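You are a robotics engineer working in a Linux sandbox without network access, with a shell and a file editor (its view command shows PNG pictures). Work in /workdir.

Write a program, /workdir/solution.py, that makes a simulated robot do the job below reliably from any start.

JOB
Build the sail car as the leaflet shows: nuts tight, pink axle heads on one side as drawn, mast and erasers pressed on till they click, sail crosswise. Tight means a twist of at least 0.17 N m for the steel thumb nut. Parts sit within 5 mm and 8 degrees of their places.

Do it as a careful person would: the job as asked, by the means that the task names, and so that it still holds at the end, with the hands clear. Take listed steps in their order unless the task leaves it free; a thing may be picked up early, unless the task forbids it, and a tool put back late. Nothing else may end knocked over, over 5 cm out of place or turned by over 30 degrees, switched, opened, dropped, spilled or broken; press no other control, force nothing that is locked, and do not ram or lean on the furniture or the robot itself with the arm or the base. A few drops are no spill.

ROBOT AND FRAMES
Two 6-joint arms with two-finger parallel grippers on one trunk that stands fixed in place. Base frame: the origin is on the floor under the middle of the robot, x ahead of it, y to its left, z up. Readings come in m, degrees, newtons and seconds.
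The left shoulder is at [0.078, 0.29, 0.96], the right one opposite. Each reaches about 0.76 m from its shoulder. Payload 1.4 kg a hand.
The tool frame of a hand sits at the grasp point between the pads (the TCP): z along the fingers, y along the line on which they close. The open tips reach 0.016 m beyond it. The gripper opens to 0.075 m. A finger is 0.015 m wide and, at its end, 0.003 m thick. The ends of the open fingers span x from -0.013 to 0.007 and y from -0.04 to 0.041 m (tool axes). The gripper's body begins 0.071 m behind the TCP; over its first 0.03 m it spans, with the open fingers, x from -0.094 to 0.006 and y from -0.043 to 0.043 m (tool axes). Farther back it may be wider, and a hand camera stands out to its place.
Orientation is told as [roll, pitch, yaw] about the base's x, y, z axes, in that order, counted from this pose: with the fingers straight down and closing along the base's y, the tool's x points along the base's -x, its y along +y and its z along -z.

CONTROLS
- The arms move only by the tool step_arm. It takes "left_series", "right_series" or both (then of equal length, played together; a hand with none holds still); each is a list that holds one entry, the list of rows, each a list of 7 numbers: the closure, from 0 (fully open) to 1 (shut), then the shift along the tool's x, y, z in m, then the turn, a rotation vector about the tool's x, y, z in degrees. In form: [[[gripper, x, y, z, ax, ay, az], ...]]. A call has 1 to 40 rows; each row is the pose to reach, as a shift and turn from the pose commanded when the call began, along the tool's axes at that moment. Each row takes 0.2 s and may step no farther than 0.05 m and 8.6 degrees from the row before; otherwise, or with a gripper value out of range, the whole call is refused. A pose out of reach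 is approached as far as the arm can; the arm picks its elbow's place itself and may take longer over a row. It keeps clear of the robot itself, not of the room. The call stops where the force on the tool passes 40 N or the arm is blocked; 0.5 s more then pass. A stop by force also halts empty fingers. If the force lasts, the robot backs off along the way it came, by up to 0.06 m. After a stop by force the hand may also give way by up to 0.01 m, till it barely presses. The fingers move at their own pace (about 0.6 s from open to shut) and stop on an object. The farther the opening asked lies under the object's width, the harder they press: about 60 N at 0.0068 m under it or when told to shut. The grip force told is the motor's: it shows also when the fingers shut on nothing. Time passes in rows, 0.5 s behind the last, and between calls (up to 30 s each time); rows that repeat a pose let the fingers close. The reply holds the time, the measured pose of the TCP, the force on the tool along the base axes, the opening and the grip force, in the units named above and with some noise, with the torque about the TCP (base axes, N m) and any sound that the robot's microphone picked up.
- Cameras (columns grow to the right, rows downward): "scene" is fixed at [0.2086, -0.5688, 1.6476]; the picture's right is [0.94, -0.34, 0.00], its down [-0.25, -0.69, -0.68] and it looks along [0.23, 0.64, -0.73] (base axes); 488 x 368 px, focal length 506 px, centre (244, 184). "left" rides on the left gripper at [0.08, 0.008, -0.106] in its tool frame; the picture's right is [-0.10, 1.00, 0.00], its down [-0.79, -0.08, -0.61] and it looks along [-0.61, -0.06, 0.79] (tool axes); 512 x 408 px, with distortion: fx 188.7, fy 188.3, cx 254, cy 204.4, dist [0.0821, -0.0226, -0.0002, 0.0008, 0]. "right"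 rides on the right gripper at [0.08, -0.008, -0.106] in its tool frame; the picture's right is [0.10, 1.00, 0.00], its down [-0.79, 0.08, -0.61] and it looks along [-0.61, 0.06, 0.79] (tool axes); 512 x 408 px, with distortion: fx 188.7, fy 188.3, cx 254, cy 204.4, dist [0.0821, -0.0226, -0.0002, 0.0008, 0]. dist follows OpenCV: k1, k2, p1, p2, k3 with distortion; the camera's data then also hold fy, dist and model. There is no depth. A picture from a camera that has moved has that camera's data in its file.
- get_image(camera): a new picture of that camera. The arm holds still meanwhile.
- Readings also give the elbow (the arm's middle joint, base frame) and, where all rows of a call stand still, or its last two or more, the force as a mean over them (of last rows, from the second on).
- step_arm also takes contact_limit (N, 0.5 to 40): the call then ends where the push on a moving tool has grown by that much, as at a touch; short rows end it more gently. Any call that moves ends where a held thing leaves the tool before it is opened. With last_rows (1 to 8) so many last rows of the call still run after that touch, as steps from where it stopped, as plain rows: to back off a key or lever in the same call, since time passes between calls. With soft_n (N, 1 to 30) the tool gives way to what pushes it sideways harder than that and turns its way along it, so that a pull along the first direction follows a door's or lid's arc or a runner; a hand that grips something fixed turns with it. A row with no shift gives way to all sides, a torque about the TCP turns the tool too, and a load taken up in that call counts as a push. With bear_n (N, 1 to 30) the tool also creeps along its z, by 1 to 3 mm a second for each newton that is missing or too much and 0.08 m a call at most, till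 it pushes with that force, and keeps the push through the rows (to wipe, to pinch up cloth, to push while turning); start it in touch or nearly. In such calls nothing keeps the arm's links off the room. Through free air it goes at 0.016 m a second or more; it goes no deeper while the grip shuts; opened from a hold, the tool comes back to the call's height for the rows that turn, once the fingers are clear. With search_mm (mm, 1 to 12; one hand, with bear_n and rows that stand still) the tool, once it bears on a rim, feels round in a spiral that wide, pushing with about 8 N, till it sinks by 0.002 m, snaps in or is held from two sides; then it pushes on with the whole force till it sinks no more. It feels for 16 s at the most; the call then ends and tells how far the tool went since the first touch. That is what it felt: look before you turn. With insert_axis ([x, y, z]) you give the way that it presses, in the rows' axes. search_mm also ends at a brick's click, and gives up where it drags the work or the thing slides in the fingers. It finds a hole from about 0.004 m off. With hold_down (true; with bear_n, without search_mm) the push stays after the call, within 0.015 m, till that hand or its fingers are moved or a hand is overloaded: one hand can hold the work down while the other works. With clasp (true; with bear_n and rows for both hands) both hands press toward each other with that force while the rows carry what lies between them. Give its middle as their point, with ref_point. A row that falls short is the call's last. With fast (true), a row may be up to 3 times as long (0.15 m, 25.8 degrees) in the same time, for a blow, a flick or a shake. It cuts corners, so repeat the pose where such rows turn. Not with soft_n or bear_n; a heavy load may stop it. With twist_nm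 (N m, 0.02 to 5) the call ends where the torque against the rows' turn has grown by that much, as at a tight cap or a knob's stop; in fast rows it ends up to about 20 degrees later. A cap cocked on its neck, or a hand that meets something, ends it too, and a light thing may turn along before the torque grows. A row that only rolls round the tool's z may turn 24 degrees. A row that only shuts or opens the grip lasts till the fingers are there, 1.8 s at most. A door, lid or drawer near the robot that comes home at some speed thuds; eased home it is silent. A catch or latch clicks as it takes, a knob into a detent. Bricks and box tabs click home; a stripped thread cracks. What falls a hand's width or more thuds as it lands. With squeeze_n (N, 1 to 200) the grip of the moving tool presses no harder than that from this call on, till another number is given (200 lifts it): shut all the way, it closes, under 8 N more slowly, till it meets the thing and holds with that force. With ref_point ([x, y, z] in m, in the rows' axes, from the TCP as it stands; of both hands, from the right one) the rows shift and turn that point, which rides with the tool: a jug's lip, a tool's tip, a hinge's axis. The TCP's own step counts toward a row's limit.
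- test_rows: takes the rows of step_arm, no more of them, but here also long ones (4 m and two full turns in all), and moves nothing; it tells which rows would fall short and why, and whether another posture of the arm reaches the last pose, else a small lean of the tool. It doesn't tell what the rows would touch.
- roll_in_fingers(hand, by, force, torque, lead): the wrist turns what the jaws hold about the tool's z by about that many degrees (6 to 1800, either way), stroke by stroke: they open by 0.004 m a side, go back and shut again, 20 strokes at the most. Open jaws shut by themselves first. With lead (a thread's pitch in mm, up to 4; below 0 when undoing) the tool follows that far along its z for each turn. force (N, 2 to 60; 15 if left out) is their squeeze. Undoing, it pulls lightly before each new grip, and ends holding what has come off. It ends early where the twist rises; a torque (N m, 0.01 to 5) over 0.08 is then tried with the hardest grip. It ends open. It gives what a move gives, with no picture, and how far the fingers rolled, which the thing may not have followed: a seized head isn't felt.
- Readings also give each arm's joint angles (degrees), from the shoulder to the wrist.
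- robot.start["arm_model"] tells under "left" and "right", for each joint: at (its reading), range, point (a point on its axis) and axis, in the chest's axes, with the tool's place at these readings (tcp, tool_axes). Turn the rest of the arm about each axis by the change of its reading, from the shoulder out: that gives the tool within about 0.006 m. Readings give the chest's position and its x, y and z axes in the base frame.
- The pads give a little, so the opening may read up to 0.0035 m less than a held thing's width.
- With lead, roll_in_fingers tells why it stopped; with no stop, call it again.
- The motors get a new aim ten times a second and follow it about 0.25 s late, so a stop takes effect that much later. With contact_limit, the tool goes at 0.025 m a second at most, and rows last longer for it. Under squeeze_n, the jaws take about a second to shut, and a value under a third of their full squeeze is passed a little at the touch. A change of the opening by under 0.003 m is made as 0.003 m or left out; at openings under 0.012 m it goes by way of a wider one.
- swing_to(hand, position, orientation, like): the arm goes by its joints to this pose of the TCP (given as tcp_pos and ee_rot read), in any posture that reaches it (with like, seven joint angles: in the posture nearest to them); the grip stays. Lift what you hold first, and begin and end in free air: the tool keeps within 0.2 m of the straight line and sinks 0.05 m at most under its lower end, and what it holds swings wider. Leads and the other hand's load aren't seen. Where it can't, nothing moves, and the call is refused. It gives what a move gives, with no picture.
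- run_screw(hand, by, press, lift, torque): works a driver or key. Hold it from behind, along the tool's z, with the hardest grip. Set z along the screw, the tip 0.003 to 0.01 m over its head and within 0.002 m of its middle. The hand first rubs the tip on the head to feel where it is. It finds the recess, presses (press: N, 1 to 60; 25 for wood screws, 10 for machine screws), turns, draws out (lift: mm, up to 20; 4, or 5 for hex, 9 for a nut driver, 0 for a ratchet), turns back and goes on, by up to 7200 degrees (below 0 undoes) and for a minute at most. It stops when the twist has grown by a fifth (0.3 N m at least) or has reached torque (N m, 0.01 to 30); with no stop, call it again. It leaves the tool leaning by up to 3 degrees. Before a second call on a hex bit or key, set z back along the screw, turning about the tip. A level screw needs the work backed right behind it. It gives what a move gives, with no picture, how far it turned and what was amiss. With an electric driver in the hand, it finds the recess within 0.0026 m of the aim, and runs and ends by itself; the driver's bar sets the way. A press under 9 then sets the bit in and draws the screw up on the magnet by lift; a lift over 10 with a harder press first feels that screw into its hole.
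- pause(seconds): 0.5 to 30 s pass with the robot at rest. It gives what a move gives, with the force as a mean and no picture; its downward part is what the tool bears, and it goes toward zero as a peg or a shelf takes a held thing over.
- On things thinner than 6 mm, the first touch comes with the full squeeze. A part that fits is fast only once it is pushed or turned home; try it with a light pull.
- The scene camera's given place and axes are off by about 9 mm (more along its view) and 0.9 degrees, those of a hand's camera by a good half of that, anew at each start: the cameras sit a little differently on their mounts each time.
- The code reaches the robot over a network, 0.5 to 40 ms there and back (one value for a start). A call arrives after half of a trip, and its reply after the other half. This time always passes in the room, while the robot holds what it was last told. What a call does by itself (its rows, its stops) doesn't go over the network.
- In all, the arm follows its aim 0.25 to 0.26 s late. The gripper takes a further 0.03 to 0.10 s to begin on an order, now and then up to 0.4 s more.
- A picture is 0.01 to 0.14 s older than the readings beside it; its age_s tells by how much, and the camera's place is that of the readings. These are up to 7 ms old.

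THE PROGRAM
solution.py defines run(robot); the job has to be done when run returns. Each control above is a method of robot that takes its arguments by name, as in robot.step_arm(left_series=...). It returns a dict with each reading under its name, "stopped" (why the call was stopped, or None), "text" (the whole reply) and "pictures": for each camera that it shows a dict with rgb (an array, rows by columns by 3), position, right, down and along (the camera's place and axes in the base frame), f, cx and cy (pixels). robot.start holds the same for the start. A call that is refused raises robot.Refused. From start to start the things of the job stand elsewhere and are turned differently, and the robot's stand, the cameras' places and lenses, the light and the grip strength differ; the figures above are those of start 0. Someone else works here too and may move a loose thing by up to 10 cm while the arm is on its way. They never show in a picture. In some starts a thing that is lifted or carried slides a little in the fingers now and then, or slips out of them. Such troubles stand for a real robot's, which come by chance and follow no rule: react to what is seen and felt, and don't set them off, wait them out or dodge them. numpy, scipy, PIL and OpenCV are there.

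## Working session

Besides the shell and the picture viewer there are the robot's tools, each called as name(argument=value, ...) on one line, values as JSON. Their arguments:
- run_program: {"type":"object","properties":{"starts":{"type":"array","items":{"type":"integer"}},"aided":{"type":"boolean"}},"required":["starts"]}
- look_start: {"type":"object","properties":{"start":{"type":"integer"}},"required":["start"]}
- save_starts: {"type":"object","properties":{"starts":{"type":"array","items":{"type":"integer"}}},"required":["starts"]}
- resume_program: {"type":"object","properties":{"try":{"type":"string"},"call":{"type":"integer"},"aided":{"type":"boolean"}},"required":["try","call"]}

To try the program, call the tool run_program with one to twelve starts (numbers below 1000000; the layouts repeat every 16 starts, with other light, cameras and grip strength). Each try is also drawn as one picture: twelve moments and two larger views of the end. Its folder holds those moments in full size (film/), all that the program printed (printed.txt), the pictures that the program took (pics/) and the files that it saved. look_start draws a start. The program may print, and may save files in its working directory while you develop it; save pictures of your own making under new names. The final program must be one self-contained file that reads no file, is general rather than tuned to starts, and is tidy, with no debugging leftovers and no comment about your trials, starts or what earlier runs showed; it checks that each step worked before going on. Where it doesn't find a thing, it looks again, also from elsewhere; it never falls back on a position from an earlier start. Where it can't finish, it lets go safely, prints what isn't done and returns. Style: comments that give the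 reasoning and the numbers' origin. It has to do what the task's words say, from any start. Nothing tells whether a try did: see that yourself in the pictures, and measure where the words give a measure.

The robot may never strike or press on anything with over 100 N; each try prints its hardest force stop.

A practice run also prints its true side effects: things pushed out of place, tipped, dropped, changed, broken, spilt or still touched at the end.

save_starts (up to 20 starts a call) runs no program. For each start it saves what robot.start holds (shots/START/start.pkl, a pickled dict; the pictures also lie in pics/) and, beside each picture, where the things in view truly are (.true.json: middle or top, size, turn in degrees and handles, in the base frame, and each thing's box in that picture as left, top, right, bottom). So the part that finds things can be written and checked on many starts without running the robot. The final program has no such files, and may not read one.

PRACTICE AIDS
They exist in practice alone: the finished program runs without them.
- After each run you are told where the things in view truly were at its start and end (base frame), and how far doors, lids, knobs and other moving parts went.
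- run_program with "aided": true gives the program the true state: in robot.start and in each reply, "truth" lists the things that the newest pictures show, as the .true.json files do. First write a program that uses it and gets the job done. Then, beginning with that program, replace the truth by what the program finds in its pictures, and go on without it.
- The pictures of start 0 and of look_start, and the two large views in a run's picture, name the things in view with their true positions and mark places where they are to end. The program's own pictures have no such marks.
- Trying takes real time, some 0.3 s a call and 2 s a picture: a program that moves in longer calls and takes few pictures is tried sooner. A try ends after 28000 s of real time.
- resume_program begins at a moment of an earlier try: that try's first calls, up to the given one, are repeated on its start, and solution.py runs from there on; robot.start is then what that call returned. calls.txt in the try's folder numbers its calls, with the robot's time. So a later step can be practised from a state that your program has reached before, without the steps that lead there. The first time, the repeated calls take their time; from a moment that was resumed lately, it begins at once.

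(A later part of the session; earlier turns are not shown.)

```bash
cd /workdir; sed -n '/STEP 2/,/STEP 4/p' runs/019_start20/dbg.txt | uniq | cut -c1-170 | grep -v "home\|sweep 36" | head -120
```

```text
#41 t58 c15 === STEP 2 the rear nut
#41 t58 c16 TAKE nut right cost 1.0 z src [ 0.3   0.17 -0.94] dst [ 0.26  0.22 -0.94] at [-27.7   0.   53. ] g [-3.   0.  13.1] q [36. 51. 68. 42. 89. -4.]
#43 t62 c16 L13 r 0.81 n2257 x[ 1.   0.1  0.4  0.   0.1 -0.2] | nut 0.77 n58 x[ 0.  -0.1  0.   0.1 -0.1  0.1] p[-125.1 -115.1    7.1] z[0. 0. 1.]
#43 t62 c16 L14 r 0.80 n2257 x[0. 0. 0. 0. 0. 0.] | nut 0.82 n57 x[ 0.1  0.  -0.1  0.7 -0.9  0.1] p[-125. -115.    7.] z[-0.02 -0.01  1.  ]
#47 t67 c16   grip right 0 20 gap 23.4
#50 t71 c17 L15 r 0.81 n1770 x[ 0.3 -0.2 -0.5  0.2  0.  -0.1] | nut 0.93 n50 x[ 1.4  0.2  0.9  0.  -0.8  0. ] p[-28.3  -3.   64.8] z[-0.01 -0.01  1.  ] | chassis 0.62 n25
#53 t74 c17   short r 5.2 [ 0.4 -0.8  5.2] [ 0.   0.  -0.1] lag [ 0.   0.7  0.4 -1.3 -0.1 -0.1] gap 23.4
#55 t75 c17 L16 r 0.79 n1778 x[ 0.4  0.7  0.6  0.   0.1 -0.1] | nut 0.92 n51 x[ 0.   0.1  0.1  0.  -0.5  0. ] p[-29.2  -1.1  58.8] z[0. 0. 1.]
#55 t75 c17 L17 r 0.79 n1778 x[0.2 0.3 0.3 0.  0.1 0. ] | nut 0.94 n51 x[-0.8  0.1  1.2 -0.1 -1.1  0.1] p[-28.3  -0.3  57.9] z[-0.01 -0.01  1.  ]
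#60 t80 c17   short r 0.2 [0.9 0.8 0.2] [ 0.2 -0.4 -0.1] lag [-0.1  0.6 -0.6  0.3 -0.1 -0.1] gap 23.4
#61 t82 c17   grip right 41.5 gap 41.6
#63 t84 c17 L18 r 0.79 n1854 x[-0.2  0.9  0.3 -0.1  0.   0. ] | nut 0.82 n53 x[-0.2 -0.1  0.1  1.  -0.9  0. ] p[-27.9  -0.6  53.1] z[-0.02 -0.02  1.  ]
#63 t84 c18 L19 r 0.79 n1854 x[-0.1  0.4  0.2  0.   0.   0. ] | nut 0.86 n51 x[ 0.1  0.2 -0.1  1.9 -0.5  0. ] p[-27.8  -0.4  53. ] z[-0.02 -0.05  1.  ]
#63 t84 c18 stroke right 10 [500 290]
#65 t88 c18 L20 r 0.81 n1608 x[ 1.5  0.2 -0.2 -0.1  0.3  0.1] | nut 0.82 n58 x[0.1 0.2 0.  0.  0.1 0. ] p[-27.7  -0.2  53. ] z[-0.02 -0.05  1.  ]
#67 t93 c18   sweep 21.8 22 [ 1.1  0.9 -3.8 -0.3  0.6 -0.4] gap 24.1
#69 t101 c18   sweep 21.8 22 [ 1.5  0.5  0.4  0.1  0.1 -0.4] gap 23.8
#71 t108 c18   sweep 21.8 22 [ 2.1 -0.7 -1.8  0.   0.2 -0.8] gap 23.8
#73 t115 c18   sweep 21.8 22 [ 0.8  0.9 -4.7 -0.3  0.2 -0.5] gap 23.8
#75 t122 c18   sweep 21.8 22 [ 1.   1.2 -2.1 -0.4  0.3 -0.3] gap 24.1
#77 t130 c18   sweep 21.8 22 [ 2.   0.7  1.1 -0.1  0.2 -0.5] gap 23.8
#78 t131 c18   grip right 36.0 gap 36.0
#79 t131 c19 L21 r 0.64 n1619 x[ 1.7 -0.7 -0.2  0.   0.  -0.1] | nut 0.83 n60 x[ 0.1  0.1 -0.4  0.   0.   0. ] p[-27.5  -0.1  49.1] z[0. 0. 1.]
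#81 t138 c19   sweep 21.8 22 [ 2.7  0.7  0.4 -0.1  0.2 -0.5] gap 23.8
#83 t146 c19   sweep 21.8 22 [ 3.2 -1.  -0.9  0.1  0.5 -0.6] gap 23.8
#85 t154 c19   sweep 21.8 22 [ 2.4 -0.2 -1.4 -0.1  0.4 -0.6] gap 23.8
#86 t154 c19   grip right 36.0 gap 36.0
#87 t154 c19 L22 r 0.65 n1644 x[ 0.1  0.  -0.3  0.   0.   0. ] | nut 0.84 n59 x[ 0.   0.1 -0.2 -0.1  0.   0. ] p[-27.5   0.   47.1] z[0. 0. 1.]
#94 t162 c19   grip right 0 200 gap 23.4
#95 t163 c19   twist 0.03 lag [-0.12 -0.13  0.28 -0.42  0.07  0.4 ] [-0.2  0.1 12.2] gap 23.4
#96 t164 c19   twist 0.06 lag [-0.07 -0.59  1.09 -1.01  0.11  0.55] [-0.4  0.5 12. ] gap 23.4
#97 t165 c19   twist 0.05 lag [-0.22 -0.12  0.19 -0.39  0.19  0.49] [-0.4 -1.2 12. ] gap 23.4
#98 t166 c19   twist 0.07 lag [-0.09  0.19 -0.39  0.05  0.28  0.61] [-0.4 -0.2 12.2] gap 23.4
#99 t166 c19   twist 0.02 lag [-0.15  0.25 -0.31  0.01  0.19  0.35] [ 0.1 -0.7 12.9] gap 23.4
#100 t167 c19   twist 0.05 lag [-0.04 -0.08  0.13 -0.32  0.16  0.54] [-0.4  0.5 12.1] gap 23.4
#101 t168 c19   twist 0.07 lag [-0.04 -0.    0.06 -0.23  0.32  0.63] [-0.1  0.  12.4] gap 23.4
#102 t168 c19   twist 0.05 lag [-0.05  0.02 -0.05 -0.17  0.25  0.51] [-0.4  0.  12.1] gap 23.4
#103 t169 c19   twist 0.03 lag [-0.13 -0.24  0.45 -0.46  0.09  0.43] [ 0.  -0.3 12.1] gap 23.4
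#104 t170 c19   twist 0.07 lag [-0.04  0.02 -0.07 -0.1   0.25  0.61] [-0.1  0.2 12.1] gap 23.4
#105 t171 c19   twist 0.04 lag [-0.06 -0.01 -0.07 -0.11  0.18  0.48] [-0.3  0.1 11.8] gap 23.4
#106 t172 c19   twist 0.01 lag [-0.06 -0.48  0.89 -0.77  0.05  0.37] [ 0.1  0.3 11.9] gap 23.4
#107 t172 c19   twist 0.03 lag [-0.02  0.07 -0.19 -0.01  0.24  0.41] [-0.2  0.1 11.9] gap 23.4
#108 t173 c19   twist 0.05 lag [ 0.02  0.16 -0.29  0.1   0.27  0.54] [ 0.2  0.4 12.2] gap 23.4
#109 t174 c19   twist 0.05 lag [-0.09  0.19 -0.26  0.11  0.27  0.52] [ 0.1 -0.8 12.7] gap 23.4
#110 t175 c19   twist 0.06 lag [-0.04  0.21 -0.39  0.17  0.23  0.56] [ 0.  -0.1 12.3] gap 23.4
#111 t176 c19   twist 0.06 lag [-0.06  0.01 -0.02 -0.11  0.1   0.62] [ 0.1  0.1 12.2] gap 23.4
#112 t176 c19   twist 0.04 lag [-0.04 -0.1   0.41 -0.4   0.22  0.54] [ 0.4 -0.3 13.1] gap 23.4
#114 t179 c19   grip right 36.0 gap 36.3
#115 t179 c19 L23 r 0.78 n2014 x[ 0.  -0.3  0.3  0.1 -0.1  0. ] | nut 0.80 n62 x[-0.1  0.4  0.2  0.   0.   0. ] p[-27.6   0.4  47.3] z[0. 0. 1.]
#117 t185 c20   sweep 21.8 22 [ 2.  -0.2 -0.8  0.1  0.4 -0.6] gap 24.1
#118 t186 c20   grip right 36.0 gap 36.3
#119 t186 c20 L24 r 0.64 n1623 x[-0.1 -0.2  0.   0.   0.   0. ] | nut 0.81 n61 x[0.  0.  0.1 0.  0.  0. ] p[-27.6   0.4  47.1] z[0. 0. 1.]
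#124 t193 c20   grip right 0 200 gap 23.8
#125 t194 c20   twist 0.02 lag [ 0.06  0.58 -0.99  0.47 -0.07  0.39] [-2.1 -2.   9.9] gap 23.8
#126 t194 c20   twist 0.08 lag [ 0.05  0.24 -0.46  0.05 -0.09  0.78] [-2.5 -1.6  9.4] gap 23.8
#127 t195 c20   twist 0.08 lag [ 0.09  0.73 -1.34  0.74 -0.08  0.81] [-2.4 -1.3  9.7] gap 23.8
#128 t196 c20   twist 0.03 lag [ 0.08  0.12 -0.27 -0.04 -0.19  0.5 ] [-2.7 -1.1  9.2] gap 23.8
#129 t196 c20   twist 0.06 lag [ 0.03 -0.11  0.16 -0.38 -0.21  0.63] [-2.8 -1.4  9.2] gap 23.8
#130 t197 c20   twist 0.04 lag [ 0.07 -0.27  0.58 -0.67 -0.15  0.57] [-2.6 -1.2  9.6] gap 23.8
#131 t198 c20   twist 0.03 lag [ 0.09  0.43 -0.72  0.3  -0.2   0.48] [-2.6 -0.9  9.9] gap 23.8
#132 t199 c20   twist 0.07 lag [ 0.09  0.69 -1.34  0.73 -0.02  0.67] [-3.  -1.2  9.5] gap 23.8
#133 t199 c20   twist 0.10 lag [ 0.03  0.36 -0.69  0.28 -0.12  0.89] [-3.  -1.2  9.5] gap 23.8
#134 t200 c20   twist 0.04 lag [ 0.    0.04 -0.08 -0.2  -0.29  0.55] [-3.1 -1.1  9.5] gap 23.8
#135 t201 c20   twist 0.10 lag [ 0.11  0.85 -1.57  0.91  0.04  0.86] [-3.  -0.9  9.9] gap 23.8
#136 t202 c20   twist 0.09 lag [ 0.08  0.31 -0.62  0.24 -0.06  0.81] [-3.2 -0.8  9.4] gap 23.8
#137 t202 c20   twist 0.11 lag [ 0.09  0.45 -0.91  0.45 -0.01  0.91] [-3.2 -0.7  9.4] gap 23.8
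#138 t203 c20   twist 0.08 lag [ 0.08  0.24 -0.48  0.14 -0.16  0.79] [-3.1 -0.4  9.4] gap 23.8
#139 t204 c20   twist 0.10 lag [ 0.16  0.28 -0.37  0.1  -0.03  0.86] [-2.5 -0.1 10.2] gap 23.8
#140 t205 c20   twist 0.08 lag [-0.02  0.22 -0.47  0.14 -0.16  0.76] [-3.6 -1.   9.3] gap 23.8
#141 t206 c20   twist 0.09 lag [ 0.07  0.29 -0.44  0.2  -0.18  0.84] [-2.7 -0.4  9.9] gap 23.8
#142 t206 c20   twist 0.11 lag [ 0.04  0.49 -0.8   0.46 -0.07  0.91] [-2.9 -0.8 10.1] gap 23.8
#144 t208 c20   grip right 36.0 gap 35.6
#145 t208 c20 L25 r 0.79 n2015 x[0.2 0.2 0.1 0.1 0.  0. ] | nut 0.79 n60 x[-0.1  0.1 -0.3  0.  -0.1  0. ] p[-27.7   0.5  46.8] z[0. 0. 1.]
#147 t214 c20   sweep 21.8 22 [ 0.2 -0.3 -2.1 -0.3 -0.2 -1.1] gap 23.8
#148 t216 c20   grip right 36.0 gap 35.6
#149 t216 c20 L26 r 0.64 n1670 x[-1.4  0.9  0.1 -0.1  0.   0.1] | nut 0.86 n64 x[-0.1 -0.1 -0.3  0.  -0.1  0. ] p[-27.8   0.5  46.7] z[0. 0. 1.]
#153 t222 c20   grip right 0 200 gap 23.4
#154 t222 c20   twist 0.22 lag [ 0.15  0.27 -0.7   0.29  0.25  1.52] [-0.6 -0.7 12.1] gap 23.4
#155 t223 c20   twist 0.31 lag [-0.02  0.24 -0.66  0.27  0.18  2.04] [-0.3 -1.6 12. ] gap 23.4
#156 t224 c20   twist 0.28 lag [-0.05 -0.16 -0.07 -0.2  -0.04  1.91] [-1.1 -1.4 11.3] gap 23.4
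#157 t225 c20   twist 0.39 lag [ 0.16  0.13 -0.64  0.23  0.33  2.51] [-1.3 -0.1 11.3] gap 23.4
#159 t227 c20   grip right 36.0 gap 36.3
#161 t228 c20    TRUTH nut [-120   39    7] y76.0 t0 | nut [-28   1  47] y77.0 t0
#161 t228 c20 checkpoint 2
#161 t228 c20 === STEP 3 the front nut
#161 t228 c20 TAKE nut right cost 1.6 z src [ 0.32  0.38 -0.87] dst [ 0.43  0.25 -0.87] at [28.3 -0.3 53. ] g [-4.9  0.  12.5] q [33. 53. 68. 31. 92.  3.]
#163 t231 c21 L27 r 0.77 n1651 x[ 1.2 -1.3 -0.1  0.2  0.2  0. ] | nut 0.84 n54 x[0.  0.  0.  0.  0.1 0. ] p[-120.    39.3    7.1] z[0. 0. 1.]
#163 t231 c21 L28 r 0.77 n1650 x[ 0.1 -0.1  0.   0.   0.   0. ] | nut 0.85 n53 x[-0.1 -0.1  0.1  0.1  0.7 -0.1] p[-120.1   39.2    7.1] z[0.01 0.   1.  ]
#171 t240 c21   grip right 0 20 gap 23.8
#174 t243 c22 L29 r 0.81 n1247 x[-0.2  2.   0.1 -0.1  0.  -0.1] | nut 0.68 n43 x[-0.7  0.2 -0.4  0.   0.5  0. ] p[26.4  0.8 66. ] z[0.01 0.   1.  ] | chassis 0.66 n199 x[
#174 t243 c22 L30 r 0.80 n1245 x[ 0.   0.6  0.   0.   0.  -0.1] | nut 0.49 n32 x[-8.   0.  -4.5  0.1  2.1 -0.1] p[30.3  3.  73.9] z[0.04 0.02 1.  ]
#180 t249 c22   short r 4.7 [0.3 0.4 4.7] [ 0.  -0.1  0.2] lag [ 0.1  0.8  0.2 -0.9  0.3  0.3] gap 23.8
#182 t251 c22 L31 r 0.81 n1258 x[ 0.1 -0.2  0.3 -0.1  0.   0. ] | nut 0.77 n40 x[-0.1  0.1  0.   0.  -0.1  0. ] p[27.  -1.1 59.6] z[0.01 0.   1.  ]
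#182 t251 c22 L32 r 0.81 n1259 x[ 0.  -0.1  0.1  0.   0.   0. ] | nut 0.77 n41 x[-0.4  0.1  0.6 -0.1 -0.3  0.1] p[27.5 -0.7 59.3] z[0. 0. 1.]
#187 t256 c22   short r 4.7 [0.4 0.6 4.7] [ 0.1 -0.2 -0.1] lag [ 0.   0.9  0.  -0.7 -0.2 -0.2] gap 23.8
#189 t257 c22 L33 r 0.80 n1252 x[0.1 0.4 0.  0.  0.  0. ] | nut 0.72 n40 x[0. 0. 0. 0. 0. 0.] p[28.5 -0.5 63. ] z[0.01 0.   1.  ]
#189 t257 c23 L34 r 0.80 n1260 x[0.  0.3 0.  0.  0.  0. ] | nut 0.63 n47 x[-9.8 -0.2 -1.9  0.  -1.1  0. ] p[35.1  3.2 69.6] z[-0.01 -0.01  1.  ]
#192 t261 c23   short r 5.5 [0.8 0.7 5.5] [ 0.  -0.2  0.1] lag [ 0.   0.9  0.1 -0.8  0.1  0.3] gap 23.8
#194 t262 c23 L35 r 0.80 n1256 x[ 0.7 -1.3  0.5  0.1  0.1  0.1] | nut 0.70 n36 x[0.  0.  0.1 0.  0.  0. ] p[27.8 -0.4 61.3] z[0. 0. 1.]
#194 t262 c23 L36 r 0.80 n1255 x[ 0.5 -1.   0.4  0.1  0.1  0.1] | nut 0.68 n36 x[-0.3  0.   0.4  0.   0.   0. ] p[28.2 -0.2 61.1] z[0. 0. 1.]
#195 t264 c23   short r 4.4 [-0.4  1.9  4.4] [ 0.  -0.2  0.1] lag [ 0.   0.9  0.  -0.6  0.1 -0.1] gap 23.8
#197 t265 c23 L37 r 0.80 n1255 x[-0.1  0.7  0.2  0.   0.  -0.1] | nut 0.71 n41 x[ 0.   0.   0.1  0.  -0.1  0. ] p[28.4  0.1 61.9] z[0. 0. 1.]
#197 t265 c23 L38 r 0.80 n1249 x[-0.1  0.5  0.2  0.   0.  -0.1] | nut 0.71 n37 x[-0.7  0.   1.   0.  -0.4  0. ] p[29.3  0.7 61.4] z[0. 0. 1.]
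#198 t267 c23   short r 4.2 [0.5 0.1 4.2] [0. 0. 0.] lag [ 0.1  0.8  0.2 -1.   0.2  0.1] gap 23.8
#200 t268 c23 L39 r 0.80 n1254 x[ 0.   0.9  0.2 -0.1  0.  -0.1] | nut 0.78 n37 x[-0.1  0.   0.1  0.  -0.1  0. ] p[28.1 -0.5 58.3] z[0. 0. 1.]
#200 t268 c24 L40 r 0.80 n1254 x[ 0.   0.8  0.2 -0.1  0.  -0.1] | nut 0.81 n37 x[-0.6  0.   0.9 -0.1 -0.5  0. ] p[28.9  0.  57.9] z[-0.01 -0.01  1.  ]
#205 t274 c24   short r 1.1 [ 0.3 -0.3  1.1] [ 0.3 -0.5  0.2] lag [ 0.   0.7 -0.6  0.5  0.2  0.3] gap 23.8
#206 t275 c24   grip right 41.5 gap 41.6
#208 t276 c24 L41 r 0.81 n1275 x[-0.3  0.2  0.2  0.   0.   0. ] | nut 0.82 n53 x[-0.1  0.2  0.   0.3 -0.4  0. ] p[28.3 -0.1 53. ] z[-0.01 -0.01  1.  ]
#208 t276 c24 L42 r 0.81 n1275 x[-0.2  0.2  0.2  0.   0.   0. ] | nut 0.88 n52 x[ 0.2  0.2 -0.2  0.7 -0.1  0.1] p[28.5  0.1 52.8] z[-0.01 -0.02  1.  ]
#208 t276 c24 stroke right 35 [450 330]
#210 t280 c24 L43 r 0.78 n1777 x[-0.3 -0.3 -0.9  0.1  0.  -0.1] | nut 0.89 n59 x[-0.2  0.   0.1  0.   0.   0. ] p[28.3  0.1 52.9] z[-0.01 -0.02  1.  ]
#212 t284 c24   sweep 21.8 13 [ 0.2  0.4 -3.5 -0.5  0.5 -0.4] gap 23.8
#214 t290 c24   sweep 21.8 13 [-2.8  0.3 -1.8 -0.4  0.   0.2] gap 23.8
#216 t295 c24   sweep 21.8 13 [-1.9  0.3 -0.2 -0.1  0.1  0.2] gap 23.8
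#218 t301 c24   sweep 21.8 13 [-2.5 -0.1 -1.7 -0.4  0.   0.1] gap 23.8
#220 t308 c25   sweep 21.8 13 [-1.8  0.1 -0.4  0.   0.2  0.2] gap 23.8
#222 t314 c25   sweep 21.8 13 [-3.8 -0.2 -1.4 -0.5 -0.2  0.2] gap 23.8
#224 t320 c25   sweep 21.8 13 [-2.4  0.  -0.8 -0.3  0.   0.2] gap 23.8
#226 t326 c25   sweep 21.8 13 [-1.9  0.2  0.   0.   0.2  0. ] gap 23.8
```

```bash
cd /workdir; sed -n '/STEP 3/,/STEP 4/p' runs/019_start20/dbg.txt | uniq | cut -c1-130 | grep  "twist\|L[0-9]* .*nut" | tail -22 | awk '{ if ($4=="twist") printf "%s ", $5; else print "\n" $0}' ; echo; sed -n '/STEP 9/,/STEP 11/p' runs/019_start20/dbg.txt | uniq | cut -c1-200 | grep -v "  home" | awk 'NR<60'
```

```text
0.10 0.05 0.04 0.05 0.08 0.09 0.10 0.08 0.12 0.14 0.16 0.14 
#326 t446 c26 L48 r 0.77 n1411 x[-0.2 -0.5  0.3  0.   0.   0. ] | nut 0.65 n52 x[ 0.  -0.1  0.   0.   0.1  0. ] p[28.3 -0.5 47.2] 
0.14 0.17 0.23 0.26 0.24 0.31 0.31 0.29 0.42 
#447 t572 c36 === STEP 9 the rear axle
#447 t572 c36 TAKE axle left cost 4.0 z src [-0.26 -0.64 -0.72] dst [-0.14 -0.64 -0.76] at [-56.5  73.3  26.7] g [-8.5  0.   1.2] q [ 22.  47.  86.  39.  50. -63.]
#450 t578 c36 L78 l 0.68 n982 x[ 0.6  1.5 -0.6 -0.1  0.1  0.3] | axle 0.86 n48 x[-0.5  0.1  0.   0.1  0.   0. ] p[-120.5  318.6   17.2] z[ 0. -1.  0.]
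#450 t578 c36 L79 l 0.68 n978 x[ 0.   0.1 -0.1  0.   0.   0. ] | axle 0.86 n45 x[-0.1  0.2  0.1  0.   0.  -0.1] p[-120.5  318.8   17.3] z[ 0. -1.  0.]
#457 t586 c37   grip left 0 30 gap 15.8
#460 t589 c37 L80 l 0.76 n1187 x[ 1.3  0.1 -0.7  0.  -0.2 -0.2] | axle 0.30 n30 x[-1.6  0.1 -1.1  0.   0.2  0. ] p[-54.6 230.8  27.3] z[-0.02 -1.   -0.01] | chassis 0.48 n13 x[0. 0. 0. 0. 0. 0.] p[0.4
#460 t589 c37 L81 l 0.76 n1192 x[ 0.1  0.  -0.1  0.   0.   0. ] | axle 0.57 n32 x[-2.6  0.  -1.5  0.2 -3.5  0.2] p[-54.6 230.2  27.7] z[-0.01 -1.    0.05]
#463 t592 c37   short l 141.1 [  1.5 141.1   1. ] [0.1 0.2 0.1] lag [ 0.6 -0.1 -0.2 -0.5 -0.3  0.6] gap 15.8
#464 t594 c37   short l 140.1 [ -0.7 140.1  -0.7] [1.8 0.8 0.9] lag [ 1.5 -0.2 -0.3 -1.  -2.   0.6] gap 15.8
#465 t594 c37   short l 140.5 [ -0.2 140.5  -0.7] [1.5 0.5 0.1] lag [ 0.8  0.3 -0.6 -0.2 -3.6 -0.4] gap 15.8
#466 t596 c37   short l 139.8 [  2.1 139.8  -0.1] [ 1.2 -0.1 -0.2] lag [ 1.4  0.  -0.3 -0.8 -5.3  0. ] gap 15.8
#467 t596 c37    TRUTH pencil [-57 136  21] y15.0 t94 | wheel [57 48 25] y0.0 t90 | wheel [ 60 -48  26] y0.0 t90 | wheel [-59  46  26] y81.0 t91 | wheel [-56 -47  25] y28.0 t90
#468 t597 c37   short l 144.2 [ -0.4 144.2  -0.9] [ 1.1  0.2 -0.3] lag [-0.1  0.1 -0.5  0.3 -1.4  0. ] gap 15.8
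#469 t599 c37   short l 140.3 [ -0.6 140.4  -0.4] [1.9 0.7 0.3] lag [ 1.1  0.1 -0.4 -1.1 -2.1  0.6] gap 15.8
#470 t600 c37   short l 140.1 [  0.3 140.2  -0.4] [1.7 0.2 0. ] lag [ 0.6  0.3 -0.6 -0.4 -3.8 -0.5] gap 15.8
#471 t601 c37   short l 139.7 [ -0.1 139.7  -0.6] [ 1.2  0.3 -0.2] lag [ 1.3  0.2 -0.6 -0.8 -5.3  0.1] gap 15.8
#472 t601 c37    TRUTH pencil [-58 136  21] y12.0 t93 | wheel [57 48 25] y0.0 t90 | wheel [ 60 -48  26] y0.0 t90 | wheel [-59  46  26] y82.0 t91 | wheel [-56 -47  25] y31.0 t90
#473 t602 c37   short l 144.1 [  0.5 144.2  -1.7] [ 1.1  0.1 -0.4] lag [-0.1  0.  -0.2  0.  -1.4  0.1] gap 15.8
#474 t604 c37   short l 140.4 [  0.3 140.4   0.5] [1.9 0.5 0.4] lag [ 1.1 -0.2 -0.3 -1.1 -2.1  0.5] gap 15.8
#475 t605 c37   short l 140.1 [  0.2 140.1  -0.2] [ 1.6  0.4 -0.1] lag [ 0.6  0.3 -0.3 -0.8 -3.7 -0.3] gap 15.8
#476 t606 c37   short l 139.4 [  0.8 139.4  -0.4] [ 1.3  0.2 -0.2] lag [ 1.3  0.  -0.3 -0.9 -5.4  0.1] gap 15.5
#477 t606 c37    TRUTH pencil [-57 136  23] y10.0 t93 | wheel [57 48 25] y0.0 t90 | wheel [ 60 -48  26] y0.0 t90 | wheel [-59  46  26] y92.0 t91 | wheel [-56 -47  25] y33.0 t90
#478 t608 c37   short l 143.4 [  3.2 143.3  -0.2] [ 1.2 -0.2 -0.2] lag [-0.3  0.3 -0.2  0.3 -1.5 -0.4] gap 15.5
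#479 t609 c37   short l 139.7 [  0.1 139.7  -1.4] [1.7 0.9 0.8] lag [ 1.2 -0.6  0.2 -1.1 -1.9  0.3] gap 15.5
#480 t610 c37   short l 140.3 [  0.4 140.3  -1. ] [1.5 0.5 0. ] lag [ 0.9 -0.5 -0.1 -0.8 -3.6 -0.2] gap 15.5
#481 t611 c37   short l 139.6 [  1.4 139.6  -0.8] [ 1.3  0.1 -0.1] lag [ 1.3 -0.3 -0.3 -0.7 -5.4 -0.1] gap 15.5
#482 t611 c37    TRUTH pencil [-58 136  22] y8.0 t92 | wheel [57 48 25] y0.0 t90 | wheel [ 60 -48  26] y0.0 t90 | wheel [-59  46  26] y90.0 t91 | wheel [-56 -47  25] y31.0 t90
#483 t612 c37   short l 143.1 [  1.1 143.1  -0.2] [ 1.3 -0.1 -0.4] lag [-0.4  0.2 -0.2  0.3 -1.6 -0.2] gap 15.5
#484 t614 c37   short l 140.0 [  1.4 140.    1.3] [1.8 0.6 0.4] lag [ 1.2 -0.1  0.4 -1.7 -2.   0.8] gap 15.5
#485 t615 c37   short l 139.8 [  0.9 139.8   0.4] [ 1.5  0.4 -0.1] lag [ 0.7 -0.1  0.2 -1.1 -3.6 -0.2] gap 15.5
#486 t616 c37   short l 139.4 [  1.6 139.4  -0.4] [ 1.4  0.  -0.2] lag [ 1.3 -0.1  0.  -0.8 -5.5  0.2] gap 15.5
#487 t616 c37    TRUTH pencil [-55 136  22] y6.0 t92 | wheel [57 48 25] y0.0 t90 | wheel [ 60 -48  26] y0.0 t90 | wheel [-59  46  26] y91.0 t91 | wheel [-56 -47  25] y36.0 t90
#488 t618 c37   short l 143.9 [  1.9 143.9  -1.2] [ 1.3 -0.1 -0.2] lag [-0.2  0.  -0.4  0.7 -1.6 -0.3] gap 15.5
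#489 t619 c37   short l 129.3 [ -0.1 129.3   0. ] [0.4 0.6 0.1] lag [ 0.2 -0.5  0.  -0.5 -0.5  0. ] gap 15.5
#490 t620 c37   short l 115.4 [  0.6 115.4   0.5] [0.4 0.4 0. ] lag [ 0.3 -0.4  0.1 -0.5 -0.6  0.2] gap 15.5
#491 t622 c37   short l 101.8 [  1.4 101.8  -0.2] [0.5 0.1 0.1] lag [ 0.3 -0.2  0.  -0.2 -0.7  0.2] gap 15.5
#492 t623 c37   short l 88.3 [ 0.4 88.3 -0.3] [0.6 0.3 0.1] lag [ 0.2 -0.1 -0.3 -0.3 -0.8  0.1] gap 15.5
#493 t624 c37   short l 73.6 [ 0.9 73.6  0.3] [ 0.6 -0.1  0.1] lag [ 0.1  0.4 -0.6  0.2 -0.8  0. ] gap 15.5
#494 t626 c37   short l 58.5 [ 0.1 58.5  0.1] [ 0.5 -0.2  0.1] lag [ 0.   0.6 -0.9  0.4 -0.8 -0.1] gap 15.5
#495 t627 c37   short l 44.7 [ 0.1 44.7  0. ] [ 0.5 -0.1  0.2] lag [ 0.2  0.5 -0.7  0.1 -0.8  0.1] gap 15.5
#496 t628 c37   short l 30.1 [-0.2 30.1 -0.2] [ 0.3 -0.1  0.1] lag [ 0.1  0.5 -0.7  0.3 -0.6  0. ] gap 15.5
#497 t630 c37   short l 18.5 [-0.4 18.5  0.6] [0.5 0.1 0.4] lag [ 0.5  0.5 -0.6 -0.4 -0.7  0.2] gap 15.5
#498 t631 c37   short l 18.0 [-1.1 18.  -0.9] [2.3 0.6 1.1] lag [ 1.3  0.7 -0.9 -1.6 -2.2  0.5] gap 15.5
#499 t632 c37   short l 18.4 [-0.6 18.4 -1.1] [1.6 0.4 0.8] lag [ 0.6 -0.1 -0.2 -1.7 -3.4 -0.9] gap 15.5
#500 t633 c37   short l 17.4 [ 0.  17.4 -0.7] [1.  0.1 0.3] lag [ 1.4 -0.1 -0.5 -2.5 -4.6 -0.3] gap 15.5
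#501 t633 c37    TRUTH pencil [-58  15  26] y-3.0 t89 | wheel [57 48 25] y0.0 t90 | wheel [ 60 -48  26] y0.0 t90 | wheel [-58  46  26] y-180.0 t90 | wheel [-58 -51  27] y85.0 t98
#502 t636 c37 !!! Trouble the axle sticks on its way slide_home<fit_axle<go<attempt<build<run
#503 t637 c37   grip left 34.5 gap 34.3
#505 t638 c37 L82 l 0.77 n1007 x[-1.3 -0.5  1.   0.2 -0.1  0. ] | axle 0.67 n46 x[ 0.  -0.4  0.1 -0.8  0.   0.5] p[-57.3 126.1  24.9] z[-0.01 -1.    0.  ]
#505 t638 c38 L83 l 0.77 n1009 x[-0.2  0.   0.2  0.   0.   0. ] | axle 0.64 n46 x[-1.4 -0.8  0.4 -0.7  0.  -0.9] p[-57.4 125.3  24.4] z[-0.02 -1.    0.01]
#505 t638 c38 === STEP 9 the rear axle
#505 t638 c38 TAKE axle left cost 4.7 z src [-0.14 -0.64 -0.75] dst [-0.14 -0.64 -0.76] at [-56.5  73.3  26.7] g [-8.5  0.   1.2] q [ 22.  47.  87.  38.  50. -63.]
#507 t640 c38 L84 l 0.75 n1004 x[ 0.1 -0.5  0.4  0.2  0.   0. ] | axle 0.65 n42 x[-0.1 -0.4  0.1 -0.3  0.  -0.1] p[-57.2 125.7  24.5] z[-0.01 -1.    0.01]
#507 t640 c38 L85 l 0.76 n1006 x[ 0.1 -0.2  0.2  0.1  0.   0. ] | axle 0.67 n48 x[ 0.  -1.   0.6 -0.8 -0.1  0.1] p[-57.4 124.7  24. ] z[-0.01 -1.    0.02]
#512 t646 c38   grip left 0 30 gap 15.5
#512 t646 c38   short l 52.4 [-0.7 52.4 -2.2] [-0.7  0.   0.2] lag [ 0.1  0.3  0.   0.1 -0.1 -0.3] gap 15.5
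#513 t647 c38   short l 38.4 [-0.7 38.4 -0.8] [ 0.3  0.3 -0.1] lag [ 0.2  0.2 -0.3 -0.3  0.   0.2] gap 15.5
#514 t648 c38   short l 24.2 [-1.3 24.2 -0.1] [ 0.7  0.6 -0.1] lag [ 0.1  0.1  0.2 -1.1 -0.6  0.1] gap 15.5
#515 t650 c38   short l 17.3 [-2.4 17.4 -0.9] [0.8 1.  0.5] lag [ 1.   0.4 -0.5 -1.4 -0.8  0.5] gap 15.5
```

```bash
cd /workdir; sed -n '/STEP 9/,/STEP 11/p' runs/019_start20/dbg.txt | uniq | cut -c1-200 | grep -v "  home" | awk 'NR>=60' | sed 's/lag.*//' | head -120
```

```text
#516 t651 c38   short l 16.5 [-3.7 16.6 -1.8] [2.  1.2 1. ] 
#517 t652 c38   short l 16.7 [-2.2 16.7 -1. ] [1.6 0.6 0.3] 
#518 t653 c38   short l 16.1 [-2.7 16.1 -1.8] [1.5 0.5 0.1] 
#519 t653 c38    TRUTH pencil [-58  13  26] y-1.0 t90 | wheel [57 48 25] y0.0 t90 | wheel [ 60 -48  26] y0.0 t90 | wheel [-59  46  26] y-180.0 t90 | wheel [-58 -51  26] y92.0 t97
#520 t655 c38   short l 24.2 [-0.4 24.2 -3.2] [ 0.9 -0.1 -0.2] 
#521 t656 c38   short l 16.9 [-2.2 17.  -2.4] [1.2 0.5 0.2] 
#522 t657 c38   short l 16.2 [-3.8 16.3 -2.1] [1.9 1.2 0.9] 
#523 t658 c39   short l 16.6 [-2.  16.7 -1.5] [1.7 0.6 0.2] 
#524 t660 c39   short l 16.0 [-2.6 16.  -2.1] [1.4 0.5 0.1] 
#525 t660 c39    TRUTH pencil [-57  13  26] y-2.0 t89 | wheel [57 48 25] y0.0 t90 | wheel [ 60 -48  26] y0.0 t90 | wheel [-58  46  26] y-180.0 t90 | wheel [-58 -51  26] y93.0 t97
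#526 t662 c39   short l 28.3 [-0.9 28.3 -1.2] [ 0.9 -0.2 -0.4] 
#527 t663 c39   short l 18.7 [-2.6 18.7 -1.4] [1.  0.5 0. ] 
#528 t664 c39   short l 17.9 [-2.9 17.9 -1.5] [1.7 1.2 0.6] 
#529 t665 c39   short l 17.9 [-2.5 18.  -1.1] [1.3 0.8 0.3] 
#530 t666 c39   short l 17.5 [-2.4 17.6 -0.3] [1.  0.3 0.1] 
#531 t666 c39    TRUTH pencil [-57  15  26] y-2.0 t89 | wheel [57 48 25] y0.0 t90 | wheel [ 60 -48  26] y0.0 t90 | wheel [-57  46  26] y-102.0 t90 | wheel [-58 -51  27] y90.0 t99
#532 t668 c39   short l 36.2 [ 0.5 36.2 -1.4] [ 0.4  0.2 -0.3] 
#533 t670 c39   short l 22.6 [-1.  22.6 -0.3] [0.5 0.3 0. ] 
#534 t671 c39   short l 18.2 [-1.9 18.2 -0.7] [1.  0.8 0.6] 
#535 t672 c39   short l 17.7 [-1.5 17.7  0.1] [1.  0.6 0.4] 
#536 t674 c39   short l 17.2 [-1.6 17.2 -0.3] [0.9 0.5 0.2] 
#537 t674 c39    TRUTH pencil [-58  15  27] y-1.0 t90 | wheel [57 48 25] y0.0 t90 | wheel [ 60 -48  26] y0.0 t90 | wheel [-58  46  26] y-16.0 t90 | wheel [-58 -52  26] y89.0 t99
#538 t676 c39   short l 41.8 [ 0.1 41.9 -2. ] [ 0.6  0.  -0.1] 
#539 t677 c39   short l 29.7 [-1.6 29.7 -1.2] [0.8 0.2 0. ] 
#540 t678 c39   short l 19.1 [-1.8 19.1 -1.2] [0.7 0.4 0.1] 
#541 t679 c39   short l 18.2 [-2.2 18.3 -2.1] [1.9 0.9 0.7] 
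#542 t680 c39   short l 18.6 [-1.5 18.6 -1.3] [1.6 0.6 0.1] 
#543 t682 c39   short l 17.7 [-1.9 17.8 -1.5] [1.1 0.6 0.2] 
#544 t682 c39    TRUTH pencil [-57  15  26] y-3.0 t89 | wheel [57 48 25] y0.0 t90 | wheel [ 60 -48  26] y0.0 t90 | wheel [-57  46  25] y0.0 t90 | wheel [-58 -52  26] y92.0 t99
#545 t684 c39   short l 49.3 [-2.3 49.3 -1.3] [0.5 0.2 0. ] 
#546 t685 c39   short l 35.7 [-2.5 35.8 -1.6] [ 0.6  0.5 -0.1] 
#547 t687 c39   short l 23.2 [-2.8 23.3 -1.4] [0.6 0.5 0. ] 
#548 t688 c39   short l 18.3 [-3.3 18.4 -1.6] [0.8 1.1 0.4] 
#549 t689 c39   short l 18.0 [-2.8 18.  -0.6] [0.9 0.9 0.2] 
#550 t690 c39   short l 17.1 [-3.2 17.2 -0.3] [0.7 0.9 0.3] 
#551 t690 c39    TRUTH pencil [-57  15  27] y-2.0 t89 | wheel [57 48 25] y0.0 t90 | wheel [ 60 -48  26] y0.0 t90 | wheel [-57  46  26] y5.0 t90 | wheel [-57 -52  26] y91.0 t100
#552 t693 c39 !!! Trouble the axle sticks on its way slide_home<fit_axle<go<attempt<build<run
#554 t694 c39   grip left 34.5 gap 34.3
#556 t696 c39 L86 l 0.78 n869 x[-0.4  0.3  0.1 -0.1  0.1  0.1] | axle 0.68 n44 x[ 0.1 -0.4  0.1  1.   0.  -0.4] p[-55.8 117.6  25. ] z[-0.04 -1.   -0.02]
#556 t696 c39 L87 l 0.78 n870 x[-0.2  0.1  0.1 -0.1  0.1  0.1] | axle 0.68 n43 x[ 0.3 -1.1  0.5 -0.8  0.   0.4] p[-56.  116.5  24.4] z[-0.03 -1.   -0.01]
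#556 t696 c39 === STEP 9 the rear axle
#556 t696 c39 TAKE axle left cost 4.7 z src [-0.15 -0.62 -0.77] dst [-0.14 -0.64 -0.76] at [-56.5  73.3  26.7] g [-8.5  0.   1.2] q [ 22.  47.  87.  38.  50. -63.]
#558 t698 c40 L88 l 0.67 n887 x[ 0.   0.9 -0.5 -0.1  0.1 -0.1] | axle 0.70 n43 x[-0.2 -0.4  0.1  0.3  0.  -0.1] p[-55.7 117.1  25.5] z[-0.04 -1.   -0.03]
#558 t698 c40 L89 l 0.68 n884 x[ 0.   0.6 -0.4 -0.1  0.1 -0.1] | axle 0.70 n41 x[-0.1 -1.7  0.6 -1.2  0.   0.1] p[-56.  115.5  24.5] z[-0.04 -1.   -0.01]
#563 t703 c40   grip left 0 30 gap 15.5
#563 t703 c40   short l 43.9 [ 0.8 43.9 -1.2] [ 1.1  0.  -1.3] 
#564 t705 c40   short l 30.5 [-1.2 30.5 -1.8] [ 0.7  0.3 -0.2] 
#565 t706 c40   short l 19.9 [-1.7 19.9 -1.6] [0.7 0.4 0.1] 
#566 t707 c40   short l 19.2 [-2.  19.3 -1.9] [1.8 0.8 0.7] 
#567 t708 c40   short l 19.5 [-1.5 19.6 -1.9] [1.2 0.6 0.2] 
#568 t709 c40   short l 18.6 [-1.6 18.7 -1.7] [1.  0.4 0.2] 
#569 t709 c40    TRUTH pencil [-58  16  26] y-3.0 t89 | wheel [57 48 25] y0.0 t90 | wheel [ 60 -48  26] y0.0 t90 | wheel [-57  46  25] y0.0 t90 | wheel [-58 -52  26] y92.0 t100
#570 t711 c40   short l 24.5 [ 0.3 24.5 -2.5] [ 1.  -0.3 -0.3] 
#571 t712 c40   short l 19.4 [-1.3 19.4 -2.6] [1.4 0.6 0.5] 
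#572 t714 c40   short l 18.9 [-1.8 18.9 -2.7] [2.1 0.9 0.7] 
#573 t715 c40   short l 19.0 [-0.7 19.1 -1.7] [1.6 0.5 0.1] 
#574 t716 c40   short l 18.6 [-1.1 18.6 -2. ] [1.3 0.1 0. ] 
#575 t716 c40    TRUTH pencil [-57  16  26] y-2.0 t89 | wheel [57 48 25] y0.0 t90 | wheel [ 60 -48  26] y0.0 t90 | wheel [-57  46  26] y-85.0 t90 | wheel [-58 -52  26] y89.0 t100
#576 t718 c40   short l 31.2 [-0.6 31.3 -2.3] [ 0.7 -0.2 -0.5] 
#577 t719 c40   short l 19.7 [-0.8 19.7 -1.2] [ 0.8  0.3 -0.1] 
#578 t720 c40   short l 18.4 [-1.4 18.4 -1.2] [1.6 0.8 0.6] 
#579 t721 c40   short l 18.8 [-1.  18.8 -1.6] [1.3 0.3 0.2] 
#580 t722 c40   short l 18.1 [-0.8 18.1 -1.5] [1.2 0.2 0. ] 
#581 t722 c40    TRUTH pencil [-57  15  27] y-2.0 t89 | wheel [57 48 25] y0.0 t90 | wheel [ 60 -48  26] y0.0 t90 | wheel [-57  46  26] y-10.0 t90 | wheel [-57 -52  26] y88.0 t99
#582 t725 c40   short l 27.5 [-0.8 27.5 -1.3] [-0.2 -0.6 -0.9] 
#583 t726 c40   short l 14.6 [-1.7 14.6 -1.4] [ 0.3  0.7 -0.2] 
#584 t728 c40   short l 7.1 [-2.3  7.1 -0.7] [0.9 1.2 0.1] 
#585 t728 c40   short l 4.7 [-2.6  4.7 -0.5] [0.7 1.1 0.3] 
#586 t730 c40   short l 4.1 [-2.5  4.1 -0.3] [0.6 1.  0.3] 
#587 t731 c40   short l 3.3 [-2.9  3.3 -0.5] [0.5 1.  0.3] 
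#588 t731 c40    TRUTH pencil [-57   1  26] y0.0 t90 | wheel [57 48 25] y0.0 t90 | wheel [ 60 -48  26] y0.0 t90 | wheel [-57  46  26] y16.0 t90 | wheel [-58 -50  26] y95.0 t94
#589 t733 c40   short l 12.9 [-0.6 13.  -1.4] [-1.8 -0.4 -1. ] 
#590 t735 c40   short l -0.4 [-1.9 -0.4 -0.5] [0.  0.5 0. ] 
#591 t735 c40    TRUTH pencil [-57  -5  26] y1.0 t91 | wheel [57 48 25] y0.0 t90 | wheel [ 60 -48  26] y0.0 t90 | wheel [-57  47  27] y31.0 t91 | wheel [-58 -46  25] y0.0 t90
#593 t737 c40   grip left 34.5 gap 34.3
#595 t738 c40 L90 l 0.85 n886 x[ 0.5 -0.9  0.2  0.1  0.2 -0.1] | axle 0.70 n32 x[ 0.1  0.2 -0.3 -0.4  0.   0. ] p[-56.5  73.5  25.9] z[-0.02 -1.    0.  ]
#595 t738 c40 L91 l 0.85 n882 x[ 0.2 -0.4  0.1  0.   0.1  0. ] | axle 0.57 n29 x[ 0.4  0.1  0.5 -0.5  0.   0.1] p[-56.3  73.6  25.6] z[-0.01 -1.    0.01]
#596 t738 c40    TRUTH pencil [-57  -4  26] y-1.0 t90 | wheel [57 48 25] y0.0 t90 | wheel [ 60 -48  26] y0.0 t90 | pencil [120 240  17] y-13.0 t90 | wheel [-56  47  25] y3.0 t90 | wheel [-58 -46  25] 
#596 t738 c40 checkpoint 9
#596 t738 c40 === STEP 10 the front axle
#596 t738 c41 TAKE axle left cost 3.2 z src [ 0.26 -0.64 -0.72] dst [ 0.12 -0.64 -0.76] at [59.5 71.5 26.7] g [-8.5  0.   1.2] q [ 19.  55.  72.  29.  56. -69.]
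#598 t741 c41 L92 l 0.70 n964 x[ 0.1 -0.7  0.7  0.3 -0.1 -0.2] | axle 0.92 n49 x[0.  0.3 0.  0.  0.  0. ] p[120.1 318.8  17.1] z[ 0. -1.  0.]
#598 t741 c41 L93 l 0.69 n962 x[0.  0.  0.2 0.1 0.  0. ] | axle 0.93 n47 x[-0.1  1.1  0.2  0.2  0.   0. ] p[119.9 319.9  17.7] z[ 0. -1.  0.]
#605 t748 c41   grip left 0 30 gap 15.5
#608 t752 c41 L94 l 0.79 n1117 x[ 1.   0.4 -0.8 -0.1  0.  -0.1] | axle 0.54 n28 x[-1.6  0.  -1.2  0.   0.5  0. ] p[ 57.2 230.1  24.4] z[-0.01 -1.   -0.02] | chassis 0.33 n4 x[0. 0. 0. 0. 0. 0.] p[0.3 
#608 t752 c42 L95 l 0.79 n1114 x[ 0.2  0.1 -0.2  0.   0.   0. ] | axle 0.75 n26 x[-0.3  0.1 -0.4 -0.3 -1.9 -0.4] p[ 57.2 230.2  24.6] z[ 0.   -1.    0.01]
#614 t758 c42   short l 137.8 [  2.4 137.8   0.7] [ 0.1  0.2 -0.1] 
#615 t759 c42   short l 123.2 [  2.1 123.2   0.2] [0.1 0.2 0. ] 
#616 t760 c42   short l 108.3 [  2.2 108.3   0.5] [ 0.1  0.2 -0.1] 
#617 t762 c42   short l 95.4 [ 1.6 95.4  0.4] [0.4 0.3 0. ] 
#618 t763 c42   short l 81.6 [ 1.3 81.6  1.3] [0.6 0.1 0. ] 
#619 t764 c42   short l 66.5 [ 0.9 66.5  0.1] [0.2 0.1 0.1] 
#620 t766 c42   short l 52.5 [ 0.9 52.5 -0.1] [0.2 0.3 0.1] 
#621 t767 c42   short l 39.6 [ 0.5 39.6 -0.5] [0.5 0.3 0.1] 
#622 t768 c42   short l 27.6 [ 0.9 27.6 -0.9] [0.4 0.5 0.3] 
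#623 t769 c42   short l 17.8 [-0.7 17.8 -0.4] [0.3 0.6 0.4] 
#624 t770 c42   short l 16.9 [-0.8 16.9 -0.5] [1.4 1.1 1.1] 
#625 t772 c42   short l 16.9 [-0.5 17.  -0.5] [1.  0.5 0.4] 
#626 t773 c42   short l 16.0 [-0.5 16.  -0.1] [0.9 0.6 0.2] 
#627 t773 c42    TRUTH pencil [-57  -4  26] y-1.0 t90 | wheel [60 46 26] y0.0 t90 | wheel [ 58 -50  27] y9.0 t95 | pencil [59 12 26] y-179.0 t89 | wheel [-56  47  25] y-1.0 t90 | wheel [-58 -46  25] y
#628 t775 c42   short l 21.9 [ 1.3 21.9 -0.5] [ 0.7 -0.1  0. ] 
#629 t776 c42   short l 17.1 [-1.1 17.1 -1. ] [0.9 0.8 0.8] 
#630 t778 c42   short l 16.6 [-0.8 16.6 -0.4] [0.8 0.7 0.5] 
#631 t779 c42   short l 15.7 [-0.6 15.7  0. ] [0.7 0.6 0.3] 
#632 t779 c42    TRUTH pencil [-57  -4  26] y-1.0 t90 | wheel [59 46 25] y0.0 t90 | wheel [ 58 -50  26] y8.0 t95 | pencil [59 12 26] y-179.0 t89 | wheel [-56  47  25] y-1.0 t90 | wheel [-58 -46  25] y
#633 t781 c42   short l 24.8 [ 2.3 24.8  0.1] [-0.1 -0.1 -0.4] 
#634 t782 c42   short l 17.3 [ 0.3 17.3 -0.5] [0.3 0.7 0.3] 
#635 t784 c42   short l 16.9 [ 0.1 17.  -0.2] [1.2 1.  0.9] 
#636 t785 c42   short l 16.7 [ 0.6 16.7  0.5] [1.  0.3 0.5] 
#637 t786 c42   short l 16.0 [ 0.1 16.   0.2] [0.8 0.6 0.4] 
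#638 t786 c42    TRUTH pencil [-57  -4  26] y-1.0 t90 | wheel [59 46 26] y0.0 t90 | wheel [ 58 -50  27] y7.0 t95 | pencil [59 12 26] y-179.0 t89 | wheel [-57  47  25] y13.0 t90 | wheel [-58 -46  25] y
#639 t788 c42   short l 31.8 [ 2.  31.8 -1.9] [-0.3 -0.4 -0.4] 
#640 t790 c42   short l 20.0 [ 0.  20.  -0.4] [0.4 0.1 0. ] 
#641 t791 c42   short l 9.2 [-0.2  9.2 -1.2] [0.6 0.4 0.2] 
#642 t792 c42   short l 0.9 [-0.9  0.9 -0.8] [0.5 0.3 0.1] 
#643 t792 c42    TRUTH pencil [-57  -4  26] y-1.0 t90 | wheel [59 45 26] y3.0 t91 | wheel [ 57 -49  27] y3.0 t93 | pencil [58 -5 27] y179.0 t90 | wheel [-57  47  25] y4.0 t90 | wheel [-58 -46  25] y5.
#645 t794 c42   grip left 34.5 gap 34.3
#647 t795 c42 L96 l 0.87 n748 x[-0.7  0.   0.9  0.   0.1  0.1] | axle 0.58 n21 x[ 0.1  0.2 -0.6 -1.9  0.  -0.2] p[59.8 71.7 23.5] z[-0.02 -1.    0.03]
#647 t795 c42 L97 l 0.87 n763 x[-0.2  0.1  0.3  0.   0.   0. ] | axle 0.89 n28 x[-0.5  0.7  0.3  1.4  0.  -0.1] p[59.4 72.4 25.6] z[-0.02 -1.    0.  ]
#648 t795 c42    TRUTH pencil [-57  -4  26] y-1.0 t90 | wheel [59 46 25] y0.0 t90 | wheel [ 57 -48  25] y-1.0 t90 | pencil [58 -5 26] y179.0 t90 | wheel [-57  47  25] y3.0 t90 | wheel [-58 -46  25] y2
```

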